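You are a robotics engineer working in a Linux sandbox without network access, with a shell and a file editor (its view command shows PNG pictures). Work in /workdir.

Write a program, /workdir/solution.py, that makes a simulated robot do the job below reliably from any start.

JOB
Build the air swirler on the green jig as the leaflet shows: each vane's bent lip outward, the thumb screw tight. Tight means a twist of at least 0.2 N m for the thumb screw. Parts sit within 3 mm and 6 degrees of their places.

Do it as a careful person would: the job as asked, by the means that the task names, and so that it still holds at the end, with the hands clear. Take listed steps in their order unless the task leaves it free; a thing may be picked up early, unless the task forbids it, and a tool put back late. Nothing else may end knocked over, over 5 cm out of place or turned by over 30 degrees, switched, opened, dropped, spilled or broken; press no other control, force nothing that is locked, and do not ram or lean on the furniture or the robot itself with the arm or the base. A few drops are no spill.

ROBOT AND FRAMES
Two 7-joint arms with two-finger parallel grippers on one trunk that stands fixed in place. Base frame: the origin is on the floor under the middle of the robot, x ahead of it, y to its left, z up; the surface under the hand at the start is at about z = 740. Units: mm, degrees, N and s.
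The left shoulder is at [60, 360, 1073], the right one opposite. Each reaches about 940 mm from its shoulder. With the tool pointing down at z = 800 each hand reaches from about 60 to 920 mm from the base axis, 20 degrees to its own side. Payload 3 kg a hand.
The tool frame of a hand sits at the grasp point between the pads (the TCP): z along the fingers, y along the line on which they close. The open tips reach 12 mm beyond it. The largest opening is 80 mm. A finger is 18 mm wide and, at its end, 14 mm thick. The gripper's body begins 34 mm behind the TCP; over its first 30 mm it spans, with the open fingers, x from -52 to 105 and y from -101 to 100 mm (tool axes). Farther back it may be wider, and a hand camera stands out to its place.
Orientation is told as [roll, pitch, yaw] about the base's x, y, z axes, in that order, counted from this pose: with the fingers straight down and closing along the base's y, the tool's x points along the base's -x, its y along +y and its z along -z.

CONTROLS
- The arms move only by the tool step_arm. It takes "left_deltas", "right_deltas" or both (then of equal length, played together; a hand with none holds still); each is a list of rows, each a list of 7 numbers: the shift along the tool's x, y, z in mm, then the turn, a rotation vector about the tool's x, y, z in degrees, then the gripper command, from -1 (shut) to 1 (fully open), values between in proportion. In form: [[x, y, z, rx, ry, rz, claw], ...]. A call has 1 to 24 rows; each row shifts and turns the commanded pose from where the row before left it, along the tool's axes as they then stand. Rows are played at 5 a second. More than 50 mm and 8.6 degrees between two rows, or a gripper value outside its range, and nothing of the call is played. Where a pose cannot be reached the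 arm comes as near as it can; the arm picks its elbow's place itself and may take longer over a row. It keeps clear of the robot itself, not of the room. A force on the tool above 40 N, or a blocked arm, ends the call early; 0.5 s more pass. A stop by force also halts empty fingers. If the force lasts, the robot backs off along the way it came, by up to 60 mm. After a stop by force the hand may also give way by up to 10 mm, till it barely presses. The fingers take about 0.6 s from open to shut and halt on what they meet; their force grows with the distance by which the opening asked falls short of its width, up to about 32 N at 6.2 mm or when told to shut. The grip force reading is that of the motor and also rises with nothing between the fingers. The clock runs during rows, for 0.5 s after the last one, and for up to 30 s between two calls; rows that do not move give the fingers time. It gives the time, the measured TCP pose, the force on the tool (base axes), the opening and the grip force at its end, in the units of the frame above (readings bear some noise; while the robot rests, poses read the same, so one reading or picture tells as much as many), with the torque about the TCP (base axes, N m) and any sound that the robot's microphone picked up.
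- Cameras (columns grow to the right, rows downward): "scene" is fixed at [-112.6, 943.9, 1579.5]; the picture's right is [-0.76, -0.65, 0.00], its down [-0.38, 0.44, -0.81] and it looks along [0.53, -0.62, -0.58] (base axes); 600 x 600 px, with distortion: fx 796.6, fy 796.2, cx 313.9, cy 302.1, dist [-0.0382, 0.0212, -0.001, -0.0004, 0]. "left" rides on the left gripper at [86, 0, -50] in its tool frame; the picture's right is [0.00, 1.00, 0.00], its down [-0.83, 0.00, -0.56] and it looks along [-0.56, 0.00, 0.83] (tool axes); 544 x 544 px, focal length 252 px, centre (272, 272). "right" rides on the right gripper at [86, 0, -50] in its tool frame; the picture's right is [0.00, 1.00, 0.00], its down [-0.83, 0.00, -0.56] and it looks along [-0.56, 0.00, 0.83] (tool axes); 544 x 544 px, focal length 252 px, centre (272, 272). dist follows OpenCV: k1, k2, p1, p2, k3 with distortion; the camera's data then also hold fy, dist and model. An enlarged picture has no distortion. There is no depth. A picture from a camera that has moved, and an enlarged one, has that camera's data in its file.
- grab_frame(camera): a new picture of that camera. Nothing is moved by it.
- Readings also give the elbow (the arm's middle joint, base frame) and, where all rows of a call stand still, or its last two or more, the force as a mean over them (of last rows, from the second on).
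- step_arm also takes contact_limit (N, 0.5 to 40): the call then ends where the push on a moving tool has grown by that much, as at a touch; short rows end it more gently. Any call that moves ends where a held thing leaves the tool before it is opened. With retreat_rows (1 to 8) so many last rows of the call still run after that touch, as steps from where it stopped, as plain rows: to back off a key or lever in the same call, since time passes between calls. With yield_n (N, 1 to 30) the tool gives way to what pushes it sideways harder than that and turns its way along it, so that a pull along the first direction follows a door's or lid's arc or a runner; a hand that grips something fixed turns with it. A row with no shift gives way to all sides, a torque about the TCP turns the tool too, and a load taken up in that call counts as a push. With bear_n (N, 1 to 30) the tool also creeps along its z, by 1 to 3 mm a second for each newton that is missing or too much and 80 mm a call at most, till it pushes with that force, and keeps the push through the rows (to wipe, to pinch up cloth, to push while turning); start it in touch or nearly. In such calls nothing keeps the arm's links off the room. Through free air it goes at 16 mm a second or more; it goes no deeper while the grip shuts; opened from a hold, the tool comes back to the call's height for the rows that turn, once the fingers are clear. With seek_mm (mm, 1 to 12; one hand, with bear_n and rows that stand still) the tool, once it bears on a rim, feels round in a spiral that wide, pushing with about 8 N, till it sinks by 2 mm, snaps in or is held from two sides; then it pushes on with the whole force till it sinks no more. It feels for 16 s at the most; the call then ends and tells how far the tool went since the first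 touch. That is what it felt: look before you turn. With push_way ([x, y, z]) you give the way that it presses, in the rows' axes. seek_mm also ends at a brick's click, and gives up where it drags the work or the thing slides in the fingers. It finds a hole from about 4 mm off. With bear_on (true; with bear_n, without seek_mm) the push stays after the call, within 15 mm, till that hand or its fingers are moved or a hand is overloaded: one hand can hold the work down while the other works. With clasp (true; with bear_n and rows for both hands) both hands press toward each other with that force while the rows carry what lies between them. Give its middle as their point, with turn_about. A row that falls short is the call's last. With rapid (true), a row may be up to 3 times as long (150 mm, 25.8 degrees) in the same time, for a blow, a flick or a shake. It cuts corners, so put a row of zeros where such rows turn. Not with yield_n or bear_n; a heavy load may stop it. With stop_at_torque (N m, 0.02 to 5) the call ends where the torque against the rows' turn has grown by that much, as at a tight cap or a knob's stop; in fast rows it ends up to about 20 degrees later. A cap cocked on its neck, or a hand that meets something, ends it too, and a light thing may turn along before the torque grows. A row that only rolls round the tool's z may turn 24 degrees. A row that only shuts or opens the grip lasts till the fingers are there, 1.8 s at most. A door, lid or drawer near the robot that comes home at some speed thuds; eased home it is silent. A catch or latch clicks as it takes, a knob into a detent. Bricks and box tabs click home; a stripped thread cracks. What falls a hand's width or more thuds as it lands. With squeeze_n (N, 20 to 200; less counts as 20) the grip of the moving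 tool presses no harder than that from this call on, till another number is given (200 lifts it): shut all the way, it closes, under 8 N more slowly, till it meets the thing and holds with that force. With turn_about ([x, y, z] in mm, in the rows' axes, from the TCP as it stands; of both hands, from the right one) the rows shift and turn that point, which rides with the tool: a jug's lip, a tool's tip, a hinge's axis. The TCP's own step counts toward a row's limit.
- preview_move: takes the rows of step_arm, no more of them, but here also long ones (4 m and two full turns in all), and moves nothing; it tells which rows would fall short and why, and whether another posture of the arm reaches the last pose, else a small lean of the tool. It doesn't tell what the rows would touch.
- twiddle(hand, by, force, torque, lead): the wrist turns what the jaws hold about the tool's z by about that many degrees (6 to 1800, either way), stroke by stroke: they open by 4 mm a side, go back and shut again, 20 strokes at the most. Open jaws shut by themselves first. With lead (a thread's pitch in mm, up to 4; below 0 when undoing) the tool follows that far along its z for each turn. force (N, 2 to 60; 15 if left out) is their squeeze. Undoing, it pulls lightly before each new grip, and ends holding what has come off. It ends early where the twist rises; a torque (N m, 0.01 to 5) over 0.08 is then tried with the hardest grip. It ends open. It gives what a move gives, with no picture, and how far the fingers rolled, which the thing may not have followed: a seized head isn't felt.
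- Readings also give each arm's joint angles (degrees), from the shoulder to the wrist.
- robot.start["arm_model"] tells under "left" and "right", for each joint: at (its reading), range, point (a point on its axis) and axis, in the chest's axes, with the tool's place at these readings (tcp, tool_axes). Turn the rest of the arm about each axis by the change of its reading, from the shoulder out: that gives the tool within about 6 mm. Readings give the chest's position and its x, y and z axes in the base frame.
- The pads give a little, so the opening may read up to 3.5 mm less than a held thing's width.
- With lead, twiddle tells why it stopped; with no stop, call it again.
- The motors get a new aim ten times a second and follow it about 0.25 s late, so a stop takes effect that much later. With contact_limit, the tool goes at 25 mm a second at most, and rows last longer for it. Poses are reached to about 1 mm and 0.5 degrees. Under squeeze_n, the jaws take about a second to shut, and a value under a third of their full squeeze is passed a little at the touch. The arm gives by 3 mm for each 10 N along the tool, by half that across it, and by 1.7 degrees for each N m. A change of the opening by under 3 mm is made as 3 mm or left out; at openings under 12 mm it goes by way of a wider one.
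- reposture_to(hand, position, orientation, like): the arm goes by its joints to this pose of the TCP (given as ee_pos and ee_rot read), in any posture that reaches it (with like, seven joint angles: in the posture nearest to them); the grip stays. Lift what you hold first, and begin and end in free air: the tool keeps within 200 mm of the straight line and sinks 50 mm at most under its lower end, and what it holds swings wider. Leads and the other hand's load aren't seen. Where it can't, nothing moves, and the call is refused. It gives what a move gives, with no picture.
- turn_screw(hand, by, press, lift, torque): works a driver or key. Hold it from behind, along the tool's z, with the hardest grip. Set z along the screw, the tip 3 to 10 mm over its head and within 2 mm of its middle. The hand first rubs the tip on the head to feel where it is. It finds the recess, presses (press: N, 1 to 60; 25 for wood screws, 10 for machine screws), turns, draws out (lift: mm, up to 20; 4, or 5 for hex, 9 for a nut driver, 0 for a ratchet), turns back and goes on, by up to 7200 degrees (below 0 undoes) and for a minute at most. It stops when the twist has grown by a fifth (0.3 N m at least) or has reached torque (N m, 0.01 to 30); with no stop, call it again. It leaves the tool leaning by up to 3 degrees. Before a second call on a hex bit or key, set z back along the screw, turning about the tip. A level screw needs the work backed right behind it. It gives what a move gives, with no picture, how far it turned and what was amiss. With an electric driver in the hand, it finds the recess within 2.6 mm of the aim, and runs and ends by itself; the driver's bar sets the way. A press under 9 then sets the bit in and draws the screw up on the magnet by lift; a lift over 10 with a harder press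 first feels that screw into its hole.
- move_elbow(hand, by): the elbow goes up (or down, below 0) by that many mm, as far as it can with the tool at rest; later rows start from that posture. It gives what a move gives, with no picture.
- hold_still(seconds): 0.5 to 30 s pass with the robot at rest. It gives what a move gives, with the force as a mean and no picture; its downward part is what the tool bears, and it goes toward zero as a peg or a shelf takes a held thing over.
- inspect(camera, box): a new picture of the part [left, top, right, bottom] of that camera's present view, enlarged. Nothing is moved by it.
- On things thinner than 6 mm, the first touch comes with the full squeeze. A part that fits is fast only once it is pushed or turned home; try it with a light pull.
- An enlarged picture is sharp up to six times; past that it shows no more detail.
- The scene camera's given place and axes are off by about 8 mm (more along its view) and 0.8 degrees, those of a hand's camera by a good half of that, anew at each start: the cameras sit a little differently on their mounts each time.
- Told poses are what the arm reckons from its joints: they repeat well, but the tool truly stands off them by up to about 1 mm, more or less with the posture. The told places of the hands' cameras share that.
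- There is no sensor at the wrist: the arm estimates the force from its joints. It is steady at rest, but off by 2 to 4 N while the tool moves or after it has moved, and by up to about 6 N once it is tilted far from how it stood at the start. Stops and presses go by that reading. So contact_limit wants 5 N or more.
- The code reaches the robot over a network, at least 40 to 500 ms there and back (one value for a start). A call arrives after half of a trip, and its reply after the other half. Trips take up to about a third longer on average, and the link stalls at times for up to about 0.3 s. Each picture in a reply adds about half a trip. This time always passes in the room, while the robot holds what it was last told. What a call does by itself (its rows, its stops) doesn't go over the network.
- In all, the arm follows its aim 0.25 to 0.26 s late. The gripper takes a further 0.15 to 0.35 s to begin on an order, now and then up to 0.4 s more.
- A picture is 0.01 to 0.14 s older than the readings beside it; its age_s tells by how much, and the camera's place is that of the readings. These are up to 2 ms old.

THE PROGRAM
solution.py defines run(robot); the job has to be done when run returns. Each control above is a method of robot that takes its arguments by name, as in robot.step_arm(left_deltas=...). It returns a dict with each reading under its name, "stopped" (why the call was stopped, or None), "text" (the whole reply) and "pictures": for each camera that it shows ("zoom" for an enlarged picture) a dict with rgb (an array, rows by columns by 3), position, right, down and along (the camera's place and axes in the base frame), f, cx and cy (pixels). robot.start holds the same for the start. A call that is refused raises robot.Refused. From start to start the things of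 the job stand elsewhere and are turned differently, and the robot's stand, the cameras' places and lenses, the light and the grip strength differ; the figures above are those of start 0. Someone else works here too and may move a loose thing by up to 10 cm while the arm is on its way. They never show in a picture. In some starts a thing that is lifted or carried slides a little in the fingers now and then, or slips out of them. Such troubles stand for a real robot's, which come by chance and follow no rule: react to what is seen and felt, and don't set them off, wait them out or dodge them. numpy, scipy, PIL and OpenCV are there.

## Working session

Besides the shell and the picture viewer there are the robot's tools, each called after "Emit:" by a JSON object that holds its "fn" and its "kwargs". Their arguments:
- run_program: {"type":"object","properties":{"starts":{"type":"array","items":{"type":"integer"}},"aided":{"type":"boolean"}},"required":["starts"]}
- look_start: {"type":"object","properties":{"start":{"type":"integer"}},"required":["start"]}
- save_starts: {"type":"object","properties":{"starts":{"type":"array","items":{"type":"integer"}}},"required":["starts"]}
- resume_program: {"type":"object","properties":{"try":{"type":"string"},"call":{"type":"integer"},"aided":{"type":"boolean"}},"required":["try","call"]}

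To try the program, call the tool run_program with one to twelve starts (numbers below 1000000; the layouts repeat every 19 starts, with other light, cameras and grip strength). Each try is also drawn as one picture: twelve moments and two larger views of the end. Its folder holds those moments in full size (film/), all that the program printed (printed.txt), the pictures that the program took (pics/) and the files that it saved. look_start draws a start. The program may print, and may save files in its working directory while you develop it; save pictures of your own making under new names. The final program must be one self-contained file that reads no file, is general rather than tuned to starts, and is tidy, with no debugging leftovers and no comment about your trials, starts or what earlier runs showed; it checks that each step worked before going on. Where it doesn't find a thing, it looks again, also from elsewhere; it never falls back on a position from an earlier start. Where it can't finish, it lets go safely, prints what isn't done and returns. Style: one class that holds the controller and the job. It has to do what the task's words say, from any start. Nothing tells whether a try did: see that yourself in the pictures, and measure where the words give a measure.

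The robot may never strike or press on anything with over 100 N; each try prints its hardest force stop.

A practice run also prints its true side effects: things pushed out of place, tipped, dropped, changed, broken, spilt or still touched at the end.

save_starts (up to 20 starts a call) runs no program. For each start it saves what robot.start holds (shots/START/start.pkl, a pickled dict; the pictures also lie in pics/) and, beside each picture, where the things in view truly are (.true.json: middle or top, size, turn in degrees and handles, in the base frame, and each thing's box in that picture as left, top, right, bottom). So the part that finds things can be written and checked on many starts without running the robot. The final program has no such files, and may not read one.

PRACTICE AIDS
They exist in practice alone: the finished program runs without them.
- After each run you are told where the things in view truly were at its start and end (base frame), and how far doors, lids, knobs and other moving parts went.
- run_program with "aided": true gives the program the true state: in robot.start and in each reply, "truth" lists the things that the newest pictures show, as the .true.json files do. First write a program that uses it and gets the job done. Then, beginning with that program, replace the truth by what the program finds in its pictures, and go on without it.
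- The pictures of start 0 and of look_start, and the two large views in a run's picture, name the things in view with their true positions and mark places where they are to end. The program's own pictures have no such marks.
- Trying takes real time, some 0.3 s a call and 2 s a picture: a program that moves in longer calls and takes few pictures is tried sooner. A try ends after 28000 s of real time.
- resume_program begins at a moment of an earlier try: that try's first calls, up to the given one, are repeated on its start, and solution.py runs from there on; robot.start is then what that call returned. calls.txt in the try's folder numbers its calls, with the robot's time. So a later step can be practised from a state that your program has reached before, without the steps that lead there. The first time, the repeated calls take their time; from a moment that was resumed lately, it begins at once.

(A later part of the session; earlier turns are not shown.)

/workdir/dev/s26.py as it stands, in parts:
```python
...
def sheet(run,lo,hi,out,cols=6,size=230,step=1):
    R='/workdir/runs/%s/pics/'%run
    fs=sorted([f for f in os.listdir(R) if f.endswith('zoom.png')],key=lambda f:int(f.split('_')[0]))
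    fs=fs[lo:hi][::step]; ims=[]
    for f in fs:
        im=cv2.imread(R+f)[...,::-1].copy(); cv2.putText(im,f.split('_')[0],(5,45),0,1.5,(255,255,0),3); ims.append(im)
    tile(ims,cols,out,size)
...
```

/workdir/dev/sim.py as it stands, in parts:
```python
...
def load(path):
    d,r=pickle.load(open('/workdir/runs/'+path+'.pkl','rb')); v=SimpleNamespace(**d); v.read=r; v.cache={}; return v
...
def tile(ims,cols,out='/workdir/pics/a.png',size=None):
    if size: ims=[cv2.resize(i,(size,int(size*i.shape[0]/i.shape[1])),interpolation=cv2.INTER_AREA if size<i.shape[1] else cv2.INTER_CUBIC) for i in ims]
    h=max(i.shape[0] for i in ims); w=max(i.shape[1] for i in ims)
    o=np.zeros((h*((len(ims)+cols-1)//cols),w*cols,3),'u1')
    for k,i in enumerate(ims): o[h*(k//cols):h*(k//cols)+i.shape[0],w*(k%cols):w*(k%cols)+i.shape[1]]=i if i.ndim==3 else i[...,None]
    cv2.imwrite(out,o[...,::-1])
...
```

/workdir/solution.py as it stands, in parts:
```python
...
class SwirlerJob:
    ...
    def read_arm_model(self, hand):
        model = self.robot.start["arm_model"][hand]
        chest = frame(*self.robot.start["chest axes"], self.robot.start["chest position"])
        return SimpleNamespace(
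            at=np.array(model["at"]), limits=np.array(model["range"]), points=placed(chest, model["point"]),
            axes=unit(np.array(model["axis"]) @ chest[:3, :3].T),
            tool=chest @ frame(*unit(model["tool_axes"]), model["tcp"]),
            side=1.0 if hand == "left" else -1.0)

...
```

Emit:
{"fn": "run_program", "kwargs": {"starts": [176,177,178,179,180,181,182,183,184,185,186,187]}}

```text
start 176: the program ran to its end; ended at 837 s after 350 calls; force stops 0; side effects: none; picture: runs/046_start176/film.png
truly, at the start (base frame, mm): back plate middle [651.0, 219.0, 773.0], turned 165.0 degrees; swirl vane middle [592.0, -103.0, 769.0], turned 0.0 degrees; swirl vane middle [592.0, -139.0, 769.0], turned 0.0 degrees; swirl vane middle [592.0, -175.0, 769.0], turned 0.0 degrees; swirl vane middle [592.0, -211.0, 769.0], turned 0.0 degrees; swirl vane middle [592.0, -247.0, 769.0], turned 0.0 degrees; swirl vane middle [592.0, -283.0, 769.0], turned 0.0 degrees; shroud plate middle [592.0, 454.0, 747.0], turned 116.0 degrees; flame cone middle [430.0, 19.0, 750.0], turned -26.0 degrees; thumb screw middle [768.0, -294.0, 754.0], turned 139.0 degrees; vane comb middle [588.0, -196.0, 745.0], turned -90.0 degrees; screw block middle [670.0, -250.0, 754.0], turned -90.0 degrees; swirler leaflet middle [922.0, 48.0, 873.0], turned -92.0 degrees
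truly, at the end (base frame, mm): back plate middle [600.0, 20.0, 785.0], turned 150.0 degrees; swirl vane middle [558.0, 23.0, 781.0], turned -139.0 degrees; swirl vane middle [618.0, -17.0, 781.0], turned -20.0 degrees; swirl vane middle [576.0, -14.0, 781.0], turned -79.0 degrees; swirl vane middle [623.0, 54.0, 781.0], turned 101.0 degrees; swirl vane middle [641.0, 17.0, 781.0], turned 41.0 degrees; shroud plate middle [600.0, 19.0, 806.0], turned 90.0 degrees; flame cone middle [600.0, 19.0, 824.0], turned -12.0 degrees; thumb screw middle [600.0, 20.0, 826.0], turned 82.0 degrees; screw block middle [670.0, -250.0, 754.0], turned -90.0 degrees; parts bin middle [890.0, -450.0, 800.0], turned -94.0 degrees; parts bin middle [890.0, 490.0, 800.0], turned -87.0 degrees; vane comb middle [588.0, -196.0, 745.0], turned -90.0 degrees
Setback: the back plate slipped out of the fingers
Setback: the thumb screw slipped out of the fingers

start 177: the program ran to its end; ended at 763 s after 315 calls; force stops 0; side effects: none; picture: runs/046_start177/film.png
truly, at the start (base frame, mm): back plate middle [534.0, 48.0, 773.0], turned -143.0 degrees; swirl vane middle [685.0, -115.0, 769.0], turned -27.0 degrees; swirl vane middle [669.0, -147.0, 769.0], turned -27.0 degrees; swirl vane middle [653.0, -179.0, 769.0], turned -27.0 degrees; swirl vane middle [637.0, -211.0, 769.0], turned -27.0 degrees; swirl vane middle [621.0, -243.0, 769.0], turned -27.0 degrees; swirl vane middle [604.0, -275.0, 769.0], turned -27.0 degrees; shroud plate middle [671.0, 411.0, 747.0], turned -9.0 degrees; flame cone middle [872.0, -24.0, 750.0], turned -9.0 degrees; thumb screw middle [860.0, -127.0, 754.0], turned -177.0 degrees; vane comb middle [640.0, -196.0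, 745.0], turned -117.0 degrees; screw block middle [820.0, -200.0, 754.0], turned -90.0 degrees
truly, at the end (base frame, mm): back plate middle [750.0, 70.0, 785.0], turned -150.0 degrees; swirl vane middle [791.0, 66.0, 781.0], turned 41.0 degrees; swirl vane middle [774.0, 104.0, 781.0], turned 100.0 degrees; swirl vane middle [733.0, 107.0, 781.0], turned 161.0 degrees; swirl vane middle [767.0, 32.0, 781.0], turned -19.0 degrees; swirl vane middle [709.0, 74.0, 781.0], turned -139.0 degrees; swirl vane middle [726.0, 36.0, 781.0], turned -80.0 degrees; shroud plate middle [751.0, 70.0, 806.0], turned -31.0 degrees; flame cone middle [750.0, 70.0, 824.0], turned -70.0 degrees; thumb screw middle [750.0, 70.0, 826.0], turned 108.0 degrees; vane comb middle [640.0, -196.0, 745.0], turned -117.0 degrees; screw block middle [820.0, -200.0, 754.0], turned -90.0 degrees; parts bin middle [1040.0, -400.0, 800.0], turned -94.0 degrees

start 178: the program ran to its end; ended at 1185 s after 487 calls; force stops 0; side effects: none; picture: runs/046_start178/film.png
truly, at the start (base frame, mm): back plate middle [537.0, 78.0, 773.0], turned 106.0 degrees; swirl vane middle [636.0, -176.0, 769.0], turned 19.0 degrees; swirl vane middle [648.0, -210.0, 769.0], turned 19.0 degrees; swirl vane middle [660.0, -244.0, 769.0], turned 19.0 degrees; swirl vane middle [672.0, -278.0, 769.0], turned 19.0 degrees; swirl vane middle [684.0, -312.0, 769.0], turned 19.0 degrees; swirl vane middle [696.0, -346.0, 769.0], turned 19.0 degrees; shroud plate middle [734.0, 400.0, 747.0], turned -131.0 degrees; flame cone middle [836.0, 64.0, 750.0], turned 25.0 degrees; thumb screw middle [538.0, -268.0, 754.0], turned 106.0 degrees; vane comb middle [663.0, -265.0, 745.0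], turned -71.0 degrees; screw block middle [770.0, -250.0, 754.0], turned -90.0 degrees
truly, at the end (base frame, mm): back plate middle [700.0, 20.0, 785.0], turned 89.0 degrees; swirl vane middle [659.0, 24.0, 781.0], turned -140.0 degrees; swirl vane middle [741.0, 16.0, 781.0], turned 40.0 degrees; swirl vane middle [684.0, 57.0, 781.0], turned 160.0 degrees; swirl vane middle [676.0, -13.0, 781.0], turned -80.0 degrees; swirl vane middle [717.0, -18.0, 781.0], turned -20.0 degrees; swirl vane middle [724.0, 53.0, 781.0], turned 101.0 degrees; shroud plate middle [701.0, 20.0, 806.0], turned -151.0 degrees; flame cone middle [700.0, 20.0, 824.0], turned 127.0 degrees; thumb screw middle [700.0, 20.0, 826.0], turned -130.0 degrees; vane comb middle [663.0, -265.0, 745.0], turned -71.0 degrees; screw block middle [770.0, -250.0, 754.0], turned -90.0 degrees; parts bin middle [990.0, -450.0, 800.0], turned -94.0 degrees; parts bin middle [990.0, 490.0, 800.0], turned -87.0 degrees
Setback: the vane 2 slipped out of the fingers
Setback: the vane 4 slipped out of the fingers
Setback: the vane 4 slipped out of the fingers

start 179: the program ran to its end; ended at 793 s after 302 calls; force stops 0; side effects: none; picture: runs/046_start179/film.png
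truly, at the start (base frame, mm): back plate middle [625.0, 297.0, 773.0], turned -23.0 degrees; swirl vane middle [547.0, -88.0, 769.0], turned -35.0 degrees; swirl vane middle [526.0, -117.0, 769.0], turned -35.0 degrees; swirl vane middle [505.0, -147.0, 769.0], turned -35.0 degrees; swirl vane middle [484.0, -176.0, 769.0], turned -35.0 degrees; swirl vane middle [463.0, -206.0, 769.0], turned -35.0 degrees; swirl vane middle [443.0, -235.0, 769.0], turned -35.0 degrees; shroud plate middle [630.0, 548.0, 747.0], turned -51.0 degrees; flame cone middle [539.0, 57.0, 750.0], turned 8.0 degrees; thumb screw middle [675.0, -51.0, 754.0], turned -50.0 degrees; vane comb middle [490.0, -162.0, 745.0], turned -125.0 degrees; screw block middle [720.0, -200.0, 754.0], turned -90.0 degrees
truly, at the end (base frame, mm): back plate middle [650.0, 70.0, 785.0], turned -31.0 degrees; swirl vane middle [609.0, 74.0, 781.0], turned -139.0 degrees; swirl vane middle [667.0, 32.0, 781.0], turned -20.0 degrees; swirl vane middle [626.0, 37.0, 781.0], turned -79.0 degrees; swirl vane middle [691.0, 66.0, 781.0], turned 41.0 degrees; swirl vane middle [674.0, 103.0, 781.0], turned 101.0 degrees; shroud plate middle [650.0, 69.0, 806.0], turned -91.0 degrees; flame cone middle [650.0, 69.0, 824.0], turned -54.0 degrees; thumb screw middle [650.0, 70.0, 826.0], turned 107.0 degrees; screw block middle [720.0, -200.0, 754.0], turned -90.0 degrees; parts bin middle [940.0, -400.0, 800.0], turned -94.0 degrees; parts bin middle [940.0, 540.0, 800.0], turned -87.0 degrees; vane comb middle [490.0, -161.0, 745.0], turned -125.0 degrees; swirler leaflet middle [908.0, 58.0, 873.0], turned -93.0 degrees
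Setback: the thumb screw is not where it was

start 180: the program ran to its end; ended at 657 s after 280 calls; force stops 0; side effects: none; picture: runs/046_start180/film.png
truly, at the start (base frame, mm): back plate middle [565.0, 100.0, 773.0], turned -61.0 degrees; swirl vane middle [737.0, -101.0, 769.0], turned 3.0 degrees; swirl vane middle [738.0, -137.0, 769.0], turned 3.0 degrees; swirl vane middle [740.0, -172.0, 769.0], turned 3.0 degrees; swirl vane middle [742.0, -208.0, 769.0], turned 3.0 degrees; swirl vane middle [743.0, -244.0, 769.0], turned 3.0 degrees; swirl vane middle [745.0, -280.0, 769.0], turned 3.0 degrees; shroud plate middle [738.0, 308.0, 747.0], turned 99.0 degrees; flame cone middle [586.0, -310.0, 750.0], turned 74.0 degrees; thumb screw middle [660.0, -370.0, 754.0], turned -25.0 degrees; vane comb middle [737.0, -193.0, 745.0], turned -87.0 degrees; screw block middle [820.0, -250.0, 754.0], turned -90.0 degrees
truly, at the end (base frame, mm): back plate middle [750.0, 20.0, 785.0], turned -90.0 degrees; swirl vane middle [774.0, 54.0, 781.0], turned 101.0 degrees; swirl vane middle [709.0, 25.0, 781.0], turned -139.0 degrees; swirl vane middle [726.0, -13.0, 781.0], turned -80.0 degrees; swirl vane middle [767.0, -17.0, 781.0], turned -20.0 degrees; swirl vane middle [791.0, 16.0, 781.0], turned 40.0 degrees; swirl vane middle [733.0, 58.0, 781.0], turned 160.0 degrees; shroud plate middle [750.0, 21.0, 806.0], turned 90.0 degrees; flame cone middle [750.0, 21.0, 824.0], turned 104.0 degrees; thumb screw middle [750.0, 20.0, 826.0], turned 84.0 degrees; screw block middle [820.0, -250.0, 754.0], turned -90.0 degrees; vane comb middle [737.0, -193.0, 745.0], turned -87.0 degrees

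start 181: the program ran to its end; ended at 959 s after 402 calls; force stops 0; side effects: none; picture: runs/046_start181/film.png
truly, at the start (base frame, mm): back plate middle [538.0, 142.0, 773.0], turned 86.0 degrees; swirl vane middle [626.0, -111.0, 769.0], turned 7.0 degrees; swirl vane middle [630.0, -147.0, 769.0], turned 7.0 degrees; swirl vane middle [634.0, -182.0, 769.0], turned 7.0 degrees; swirl vane middle [638.0, -218.0, 769.0], turned 7.0 degrees; swirl vane middle [643.0, -254.0, 769.0], turned 7.0 degrees; swirl vane middle [647.0, -290.0, 769.0], turned 7.0 degrees; shroud plate middle [633.0, 385.0, 747.0], turned 23.0 degrees; flame cone middle [571.0, -6.0, 750.0], turned -75.0 degrees; thumb screw middle [696.0, -403.0, 754.0], turned 147.0 degrees; vane comb middle [633.0, -203.0, 745.0], turned -83.0 degrees; screw block middle [770.0, -250.0, 754.0], turned -90.0 degrees
truly, at the end (base frame, mm): back plate middle [700.0, 20.0, 785.0], turned 89.0 degrees; swirl vane middle [659.0, 24.0, 781.0], turned -140.0 degrees; swirl vane middle [676.0, -13.0, 781.0], turned -80.0 degrees; swirl vane middle [741.0, 16.0, 781.0], turned 40.0 degrees; swirl vane middle [724.0, 53.0, 781.0], turned 100.0 degrees; swirl vane middle [683.0, 58.0, 781.0], turned 160.0 degrees; swirl vane middle [717.0, -18.0, 781.0], turned -20.0 degrees; shroud plate middle [700.0, 20.0, 806.0], turned -30.0 degrees; flame cone middle [700.0, 19.0, 824.0], turned -45.0 degrees; thumb screw middle [700.0, 20.0, 826.0], turned 84.0 degrees; screw block middle [770.0, -250.0, 754.0], turned -90.0 degrees; vane comb middle [633.0, -203.0, 745.0], turned -83.0 degrees; parts bin middle [990.0, -450.0, 800.0], turned -94.0 degrees; parts bin middle [990.0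, 490.0, 800.0], turned -87.0 degrees
Setback: the vane 4 slipped out of the fingers
Setback: the thumb screw is not where it was

start 182: the program ran to its end; ended at 665 s after 285 calls; force stops 0; side effects: none; picture: runs/046_start182/film.png
truly, at the start (base frame, mm): back plate middle [531.0, 173.0, 773.0], turned -122.0 degrees; swirl vane middle [638.0, -142.0, 769.0], turned -7.0 degrees; swirl vane middle [634.0, -177.0, 769.0], turned -7.0 degrees; swirl vane middle [629.0, -213.0, 769.0], turned -7.0 degrees; swirl vane middle [625.0, -249.0, 769.0], turned -7.0 degrees; swirl vane middle [621.0, -285.0, 769.0], turned -7.0 degrees; swirl vane middle [617.0, -320.0, 769.0], turned -7.0 degrees; shroud plate middle [503.0, 416.0, 747.0], turned -177.0 degrees; flame cone middle [886.0, -250.0, 750.0], turned 16.0 degrees; thumb screw middle [548.0, -89.0, 754.0], turned -172.0 degrees; vane comb middle [623.0, -233.0, 745.0], turned -97.0 degrees; screw block middle [720.0, -250.0, 754.0], turned -90.0 degrees; swirler leaflet middle [924.0, 82.0, 873.0], turned -81.0 degrees
truly, at the end (base frame, mm): back plate middle [650.0, 20.0, 785.0], turned -151.0 degrees; swirl vane middle [609.0, 24.0, 781.0], turned -140.0 degrees; swirl vane middle [626.0, -13.0, 781.0], turned -80.0 degrees; swirl vane middle [674.0, 54.0, 781.0], turned 100.0 degrees; swirl vane middle [691.0, 16.0, 781.0], turned 40.0 degrees; swirl vane middle [633.0, 58.0, 781.0], turned 160.0 degrees; swirl vane middle [667.0, -18.0, 781.0], turned -21.0 degrees; shroud plate middle [650.0, 20.0, 806.0], turned 149.0 degrees; flame cone middle [650.0, 20.0, 824.0], turned 89.0 degrees; thumb screw middle [650.0, 20.0, 826.0], turned 81.0 degrees;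 screw block middle [720.0, -250.0, 754.0], turned -90.0 degrees; vane comb middle [623.0, -233.0, 745.0], turned -97.0 degrees; parts bin middle [940.0, -450.0, 800.0], turned -94.0 degrees; parts bin middle [940.0, 490.0, 800.0], turned -87.0 degrees; swirler leaflet middle [924.0, 82.0, 873.0], turned -81.0 degrees

start 183: the program ran to its end; ended at 727 s after 300 calls; force stops 0; side effects: none; picture: runs/046_start183/film.png
truly, at the start (base frame, mm): back plate middle [508.0, 184.0, 773.0], turned -173.0 degrees; swirl vane middle [514.0, -172.0, 769.0], turned -13.0 degrees; swirl vane middle [506.0, -207.0, 769.0], turned -13.0 degrees; swirl vane middle [498.0, -242.0, 769.0], turned -13.0 degrees; swirl vane middle [490.0, -278.0, 769.0], turned -13.0 degrees; swirl vane middle [482.0, -313.0, 769.0], turned -13.0 degrees; swirl vane middle [474.0, -348.0, 769.0], turned -13.0 degrees; shroud plate middle [626.0, 394.0, 747.0], turned 100.0 degrees; flame cone middle [698.0, -391.0, 750.0], turned 149.0 degrees; thumb screw middle [769.0, -186.0, 754.0], turned 64.0 degrees; swirler leaflet middle [932.0, 18.0, 873.0], turned -89.0 degrees; vane comb middle [490.0, -262.0, 745.0], turned -103.0 degrees; screw block middle [720.0, -300.0, 754.0], turned -90.0 degrees
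truly, at the end (base frame, mm): back plate middle [650.0, -30.0, 785.0], turned 150.0 degrees; swirl vane middle [668.0, -67.0, 781.0], turned -20.0 degrees; swirl vane middle [609.0, -27.0, 781.0], turned -139.0 degrees; swirl vane middle [627.0, -64.0, 781.0], turned -79.0 degrees; swirl vane middle [674.0, 4.0, 781.0], turned 102.0 degrees; swirl vane middle [691.0, -33.0, 781.0], turned 41.0 degrees; swirl vane middle [632.0, 7.0, 781.0], turned 161.0 degrees; shroud plate middle [650.0, -30.0, 806.0], turned 90.0 degrees; flame cone middle [650.0, -31.0, 824.0], turned 178.0 degrees; thumb screw middle [650.0, -30.0, 826.0], turned 83.0 degrees; screw block middle [720.0, -300.0, 754.0], turned -90.0 degrees; parts bin middle [940.0, 440.0, 800.0], turned -87.0 degrees; vane comb middle [490.0, -262.0, 745.0], turned -103.0 degrees; parts bin middle [940.0, -500.0, 800.0], turned -94.0 degrees
Setback: the thumb screw is not where it was

start 184: the program ran to its end; ended at 653 s after 289 calls; force stops 0; side effects: none; picture: runs/046_start184/film.png
truly, at the start (base frame, mm): back plate middle [815.0, 274.0, 773.0], turned 94.0 degrees; swirl vane middle [678.0, -110.0, 769.0], turned 1.0 degrees; swirl vane middle [678.0, -146.0, 769.0], turned 1.0 degrees; swirl vane middle [679.0, -182.0, 769.0], turned 1.0 degrees; swirl vane middle [679.0, -218.0, 769.0], turned 1.0 degrees; swirl vane middle [680.0, -254.0, 769.0], turned 1.0 degrees; swirl vane middle [680.0, -290.0, 769.0], turned 1.0 degrees; shroud plate middle [721.0, 466.0, 747.0], turned -136.0 degrees; flame cone middle [887.0, -96.0, 750.0], turned 155.0 degrees; thumb screw middle [612.0, 60.0, 754.0], turned 57.0 degrees; vane comb middle [675.0, -203.0, 745.0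], turned -89.0 degrees; screw block middle [820.0, -200.0, 754.0], turned -90.0 degrees
truly, at the end (base frame, mm): back plate middle [750.0, 70.0, 785.0], turned 89.0 degrees; swirl vane middle [791.0, 66.0, 781.0], turned 41.0 degrees; swirl vane middle [774.0, 104.0, 781.0], turned 101.0 degrees; swirl vane middle [709.0, 74.0, 781.0], turned -139.0 degrees; swirl vane middle [767.0, 32.0, 781.0], turned -20.0 degrees; swirl vane middle [726.0, 37.0, 781.0], turned -80.0 degrees; swirl vane middle [733.0, 108.0, 781.0], turned 161.0 degrees; shroud plate middle [750.0, 70.0, 806.0], turned -151.0 degrees; flame cone middle [750.0, 70.0, 824.0], turned 109.0 degrees; thumb screw middle [750.0, 70.0, 826.0], turned 95.0 degrees; vane comb middle [675.0, -203.0, 745.0], turned -89.0 degrees; screw block middle [820.0, -200.0, 754.0], turned -90.0 degrees; parts bin middle [1040.0, -400.0, 800.0], turned -94.0 degrees
Setback: the comb is not where it was
Setback: the comb is not where it was

start 185: the program ran to its end; ended at 868 s after 325 calls; force stops 0; side effects: none; picture: runs/046_start185/film.png
truly, at the start (base frame, mm): back plate middle [536.0, 267.0, 773.0], turned -158.0 degrees; swirl vane middle [484.0, -88.0, 769.0], turned 1.0 degrees; swirl vane middle [485.0, -124.0, 769.0], turned 1.0 degrees; swirl vane middle [485.0, -160.0, 769.0], turned 1.0 degrees; swirl vane middle [486.0, -196.0, 769.0], turned 1.0 degrees; swirl vane middle [486.0, -232.0, 769.0], turned 1.0 degrees; swirl vane middle [486.0, -268.0, 769.0], turned 1.0 degrees; shroud plate middle [648.0, 476.0, 747.0], turned 152.0 degrees; flame cone middle [744.0, -202.0, 750.0], turned 158.0 degrees; thumb screw middle [593.0, -353.0, 754.0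], turned -3.0 degrees; vane comb middle [482.0, -181.0, 745.0], turned -89.0 degrees; swirler leaflet middle [909.0, 151.0, 873.0], turned -91.0 degrees; screw block middle [670.0, -200.0, 754.0], turned -90.0 degrees; parts bin middle [890.0, -400.0, 800.0], turned -94.0 degrees
truly, at the end (base frame, mm): back plate middle [600.0, 70.0, 785.0], turned -151.0 degrees; swirl vane middle [559.0, 75.0, 781.0], turned -139.0 degrees; swirl vane middle [617.0, 32.0, 781.0], turned -21.0 degrees; swirl vane middle [576.0, 36.0, 781.0], turned -80.0 degrees; swirl vane middle [624.0, 104.0, 781.0], turned 101.0 degrees; swirl vane middle [641.0, 66.0, 781.0], turned 40.0 degrees; swirl vane middle [583.0, 108.0, 781.0], turned 160.0 degrees; shroud plate middle [600.0, 70.0, 806.0], turned 89.0 degrees; flame cone middle [600.0, 70.0, 824.0], turned 172.0 degrees; thumb screw middle [600.0, 70.0, 826.0], turned -102.0 degrees; parts bin middle [890.0, -400.0, 800.0], turned -94.0 degrees; screw block middle [670.0, -200.0, 754.0], turned -90.0 degrees; parts bin middle [890.0, 540.0, 800.0], turned -87.0 degrees; swirler leaflet middle [909.0, 151.0, 873.0], turned -91.0 degrees; vane comb middle [482.0, -181.0, 745.0], turned -89.0 degrees
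Setback: the back plate slipped out of the fingers
Setback: the thumb screw slipped out of the fingers

start 186: the program ran to its end; ended at 895 s after 412 calls; force stops 0; side effects: none; picture: runs/046_start186/film.png
truly, at the start (base frame, mm): back plate middle [528.0, 300.0, 773.0], turned -178.0 degrees; swirl vane middle [575.0, -52.0, 769.0], turned 10.0 degrees; swirl vane middle [581.0, -87.0, 769.0], turned 10.0 degrees; swirl vane middle [587.0, -123.0, 769.0], turned 10.0 degrees; swirl vane middle [593.0, -158.0, 769.0], turned 10.0 degrees; swirl vane middle [599.0, -194.0, 769.0], turned 10.0 degrees; swirl vane middle [605.0, -229.0, 769.0], turned 10.0 degrees; shroud plate middle [612.0, 521.0, 747.0], turned -3.0 degrees; flame cone middle [791.0, -185.0, 750.0], turned 34.0 degrees; thumb screw middle [699.0, 217.0, 754.0], turned 107.0 degrees; screw block middle [670.0, -150.0, 754.0], turned -90.0 degrees; vane comb middle [587.0, -144.0, 745.0], turned -80.0 degrees; swirler leaflet middle [872.0, 154.0, 873.0], turned -96.0 degrees; parts bin middle [890.0, -350.0, 800.0], turned -94.0 degrees
truly, at the end (base frame, mm): back plate middle [600.0, 120.0, 785.0], turned 151.0 degrees; swirl vane middle [559.0, 123.0, 781.0], turned -139.0 degrees; swirl vane middle [618.0, 83.0, 781.0], turned -19.0 degrees; swirl vane middle [576.0, 86.0, 781.0], turned -78.0 degrees; swirl vane middle [641.0, 117.0, 781.0], turned 42.0 degrees; swirl vane middle [582.0, 157.0, 781.0], turned 161.0 degrees; swirl vane middle [624.0, 154.0, 781.0], turned 102.0 degrees; shroud plate middle [601.0, 120.0, 806.0], turned -30.0 degrees; flame cone middle [600.0, 119.0, 824.0], turned 169.0 degrees; thumb screw middle [600.0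, 120.0, 826.0], turned -167.0 degrees; parts bin middle [890.0, -350.0, 800.0], turned -94.0 degrees; swirler leaflet middle [872.0, 154.0, 873.0], turned -96.0 degrees; screw block middle [670.0, -150.0, 754.0], turned -90.0 degrees; parts bin middle [890.0, 590.0, 800.0], turned -87.0 degrees; vane comb middle [587.0, -144.0, 745.0], turned -80.0 degrees
Setback: the vane 6 slipped out of the fingers
Setback: the shroud plate slipped out of the fingers
Setback: the thumb screw slipped out of the fingers

start 187: the program ran to its end; ended at 749 s after 331 calls; force stops 0; side effects: none; picture: runs/046_start187/film.png
truly, at the start (base frame, mm): back plate middle [619.0, 318.0, 773.0], turned 39.0 degrees; swirl vane middle [528.0, 28.0, 769.0], turned 38.0 degrees; swirl vane middle [550.0, -1.0, 769.0], turned 38.0 degrees; swirl vane middle [572.0, -29.0, 769.0], turned 38.0 degrees; swirl vane middle [594.0, -58.0, 769.0], turned 38.0 degrees; swirl vane middle [616.0, -86.0, 769.0], turned 38.0 degrees; swirl vane middle [638.0, -115.0, 769.0], turned 38.0 degrees; shroud plate middle [647.0, 537.0, 747.0], turned 137.0 degrees; flame cone middle [604.0, 168.0, 750.0], turned 20.0 degrees; thumb screw middle [619.0, -276.0, 754.0], turned 65.0 degrees; vane comb middle [582.0, -48.0, 745.0], turned -52.0 degrees; screw block middle [770.0, -200.0, 754.0], turned -90.0 degrees
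truly, at the end (base frame, mm): back plate middle [700.0, 70.0, 785.0], turned 29.0 degrees; swirl vane middle [676.0, 36.0, 781.0], turned -80.0 degrees; swirl vane middle [683.0, 107.0, 781.0], turned 160.0 degrees; swirl vane middle [724.0, 103.0, 781.0], turned 100.0 degrees; swirl vane middle [741.0, 65.0, 781.0], turned 41.0 degrees; swirl vane middle [717.0, 32.0, 781.0], turned -20.0 degrees; swirl vane middle [659.0, 74.0, 781.0], turned -140.0 degrees; shroud plate middle [700.0, 70.0, 806.0], turned 90.0 degrees; flame cone middle [700.0, 70.0, 824.0], turned 4.0 degrees; thumb screw middle [700.0, 70.0, 826.0], turned 113.0 degrees; screw block middle [770.0, -200.0, 754.0], turned -90.0 degrees; parts bin middle [990.0, -400.0, 800.0], turned -94.0 degrees; parts bin middle [990.0, 540.0, 800.0], turned -87.0 degrees; swirler leaflet middle [926.0, 82.0, 873.0], turned -72.0 degrees
Setback: the vane 3 does not show in its seat
```

```bash
cd /workdir; cmp solution.py runs/046_start176/solution.py && echo "solution.py is the one that ran in 046"; rm -rf dev/src_v5; cp -r src dev/src_v5; cp solution.py dev/final_046.py; cd dev; cat > s30.py <<'EOF'
from sim import *
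import os
ims=[]
for run,jig in (('046_start176',(600,20)),('046_start179',(650,70)),('044_start168',(700,70))):
    R='/workdir/runs/%s/pics/'%run
    fs=sorted([f for f in os.listdir(R) if f.endswith('zoom.png')],key=lambda f:int(f.split('_')[0]))
    # the look at all six vanes is taken from straight above with the tool upright
    for i,f in enumerate(fs):
        d=json.load(open(R+f.replace('png','json'))); p=np.array(d['position'])
        if abs(p[2]-995)<8 and abs(p[0]-(jig[0]+70-86))<8 and abs(p[1]-jig[1])<8 and d['f']>600:
            for g in (fs[i],fs[i+3]):
                im=cv2.imread(R+g)[...,::-1].copy(); cv2.putText(im,run[-3:]+' '+g[:3],(5,35),0,1.1,(255,255,0),2); ims.append(im)
            break
    else: print('none',run)
tile(ims[0::2]+ims[1::2],3,size=460)
EOF
python3 s30.py
```

```text
solution.py is the one that ran in 046
```

View /workdir/pics/a.png

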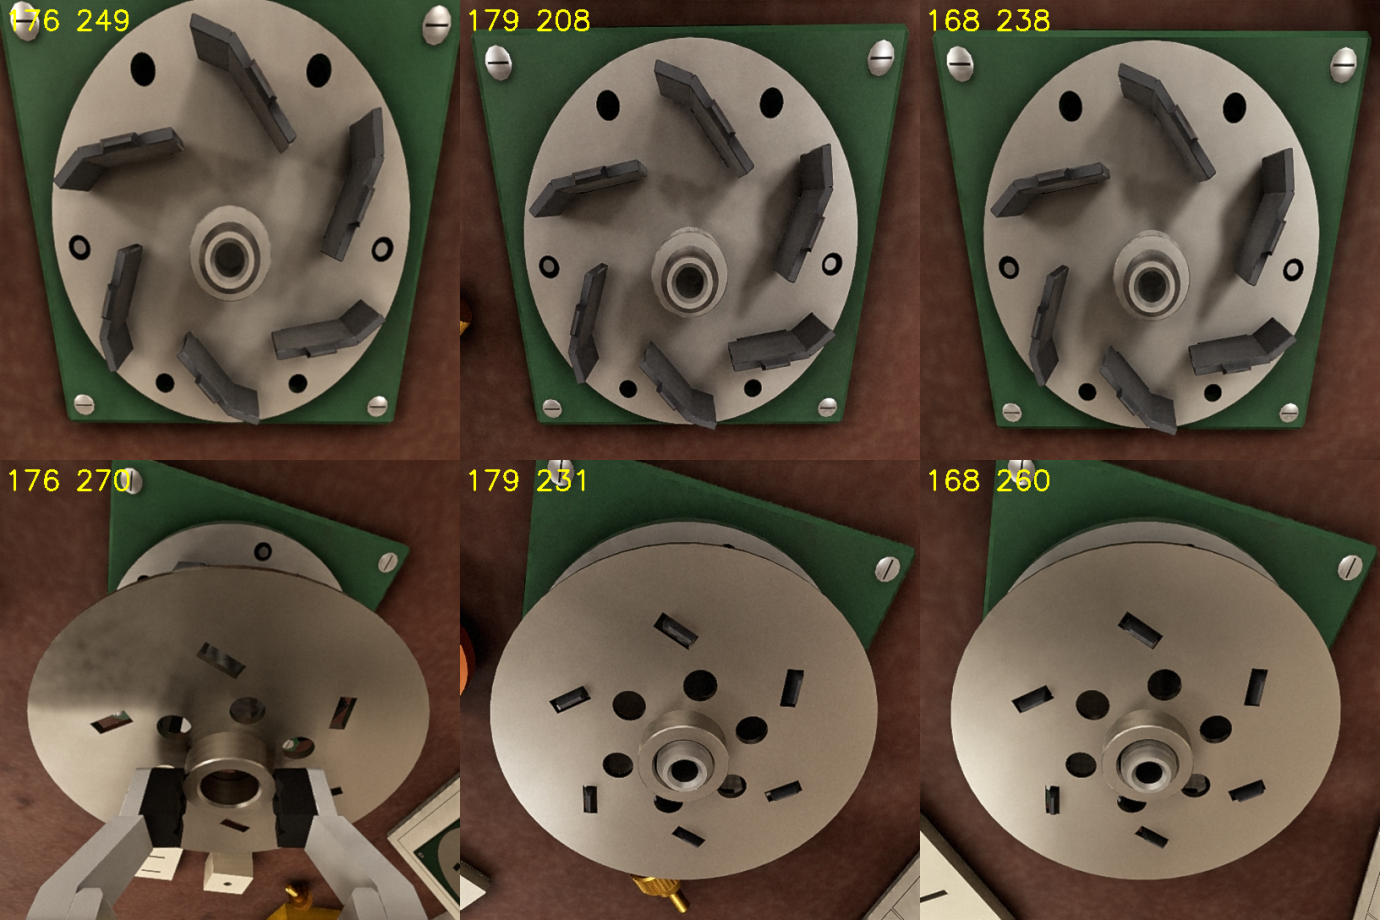

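```bash
cd /workdir; echo "imports / file access / leftovers:"; grep -nE "^import|^from" solution.py | tr '\n' ';'; echo; grep -nE "open\(|pickle|truth|imwrite|np\.save|np\.load|TODO|debug|trial|start [0-9]|runs/" solution.py | grep -v "travel_open(" ; echo "prints:"; grep -n "print(" solution.py; echo "classes:"; grep -n "^class " solution.py; python3 - <<'EOF'
import ast,re
s=open('/workdir/solution.py').read(); t=ast.parse(s)
names=[n.name for n in ast.walk(t) if isinstance(n,ast.FunctionDef)]+[x.id for n in t.body if isinstance(n,ast.Assign) for g in n.targets for x in ast.walk(g) if isinstance(x,ast.Name)]
print('unused:',[n for n in names if len(re.findall(r'\b'+n+r'\b',s))<2 and n not in('run','__init__')])
EOF
sed -n 1,22p solution.py
```

```text
imports / file access / leftovers:
5:import collections;6:import functools;7:import itertools;8:import math;9:import re;10:from types import SimpleNamespace;12:import cv2;13:import numpy as np;14:from scipy import ndimage;15:from scipy.sparse.csgraph import shortest_path;16:from scipy.spatial import ConvexHull;17:from scipy.spatial.transform import Rotation;
prints:
1565:            print(f"Setback: the {name} does not show in its seat")
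2016:                print(f"Setback: {trouble}")
2020:                print("While clearing the hands:", hindrance)
2022:            print(f"Not done: {', '.join(self.undone())} ({trouble or 'no progress'})")
classes:
890:class SwirlerJob:
unused: []
"""Builds the air swirler on the green jig: back plate, six vanes, shroud plate, flame cone, thumb screw.

Poses are 4 x 4 matrices in the base frame; lengths are in mm and angles in degrees.
"""
import collections
import functools
import itertools
import math
import re
from types import SimpleNamespace

import cv2
import numpy as np
from scipy import ndimage
from scipy.sparse.csgraph import shortest_path
from scipy.spatial import ConvexHull
from scipy.spatial.transform import Rotation

HANDS = ("left", "right")
OTHER = {"left": "right", "right": "left"}
inv = np.linalg.inv
norm = np.linalg.norm
```

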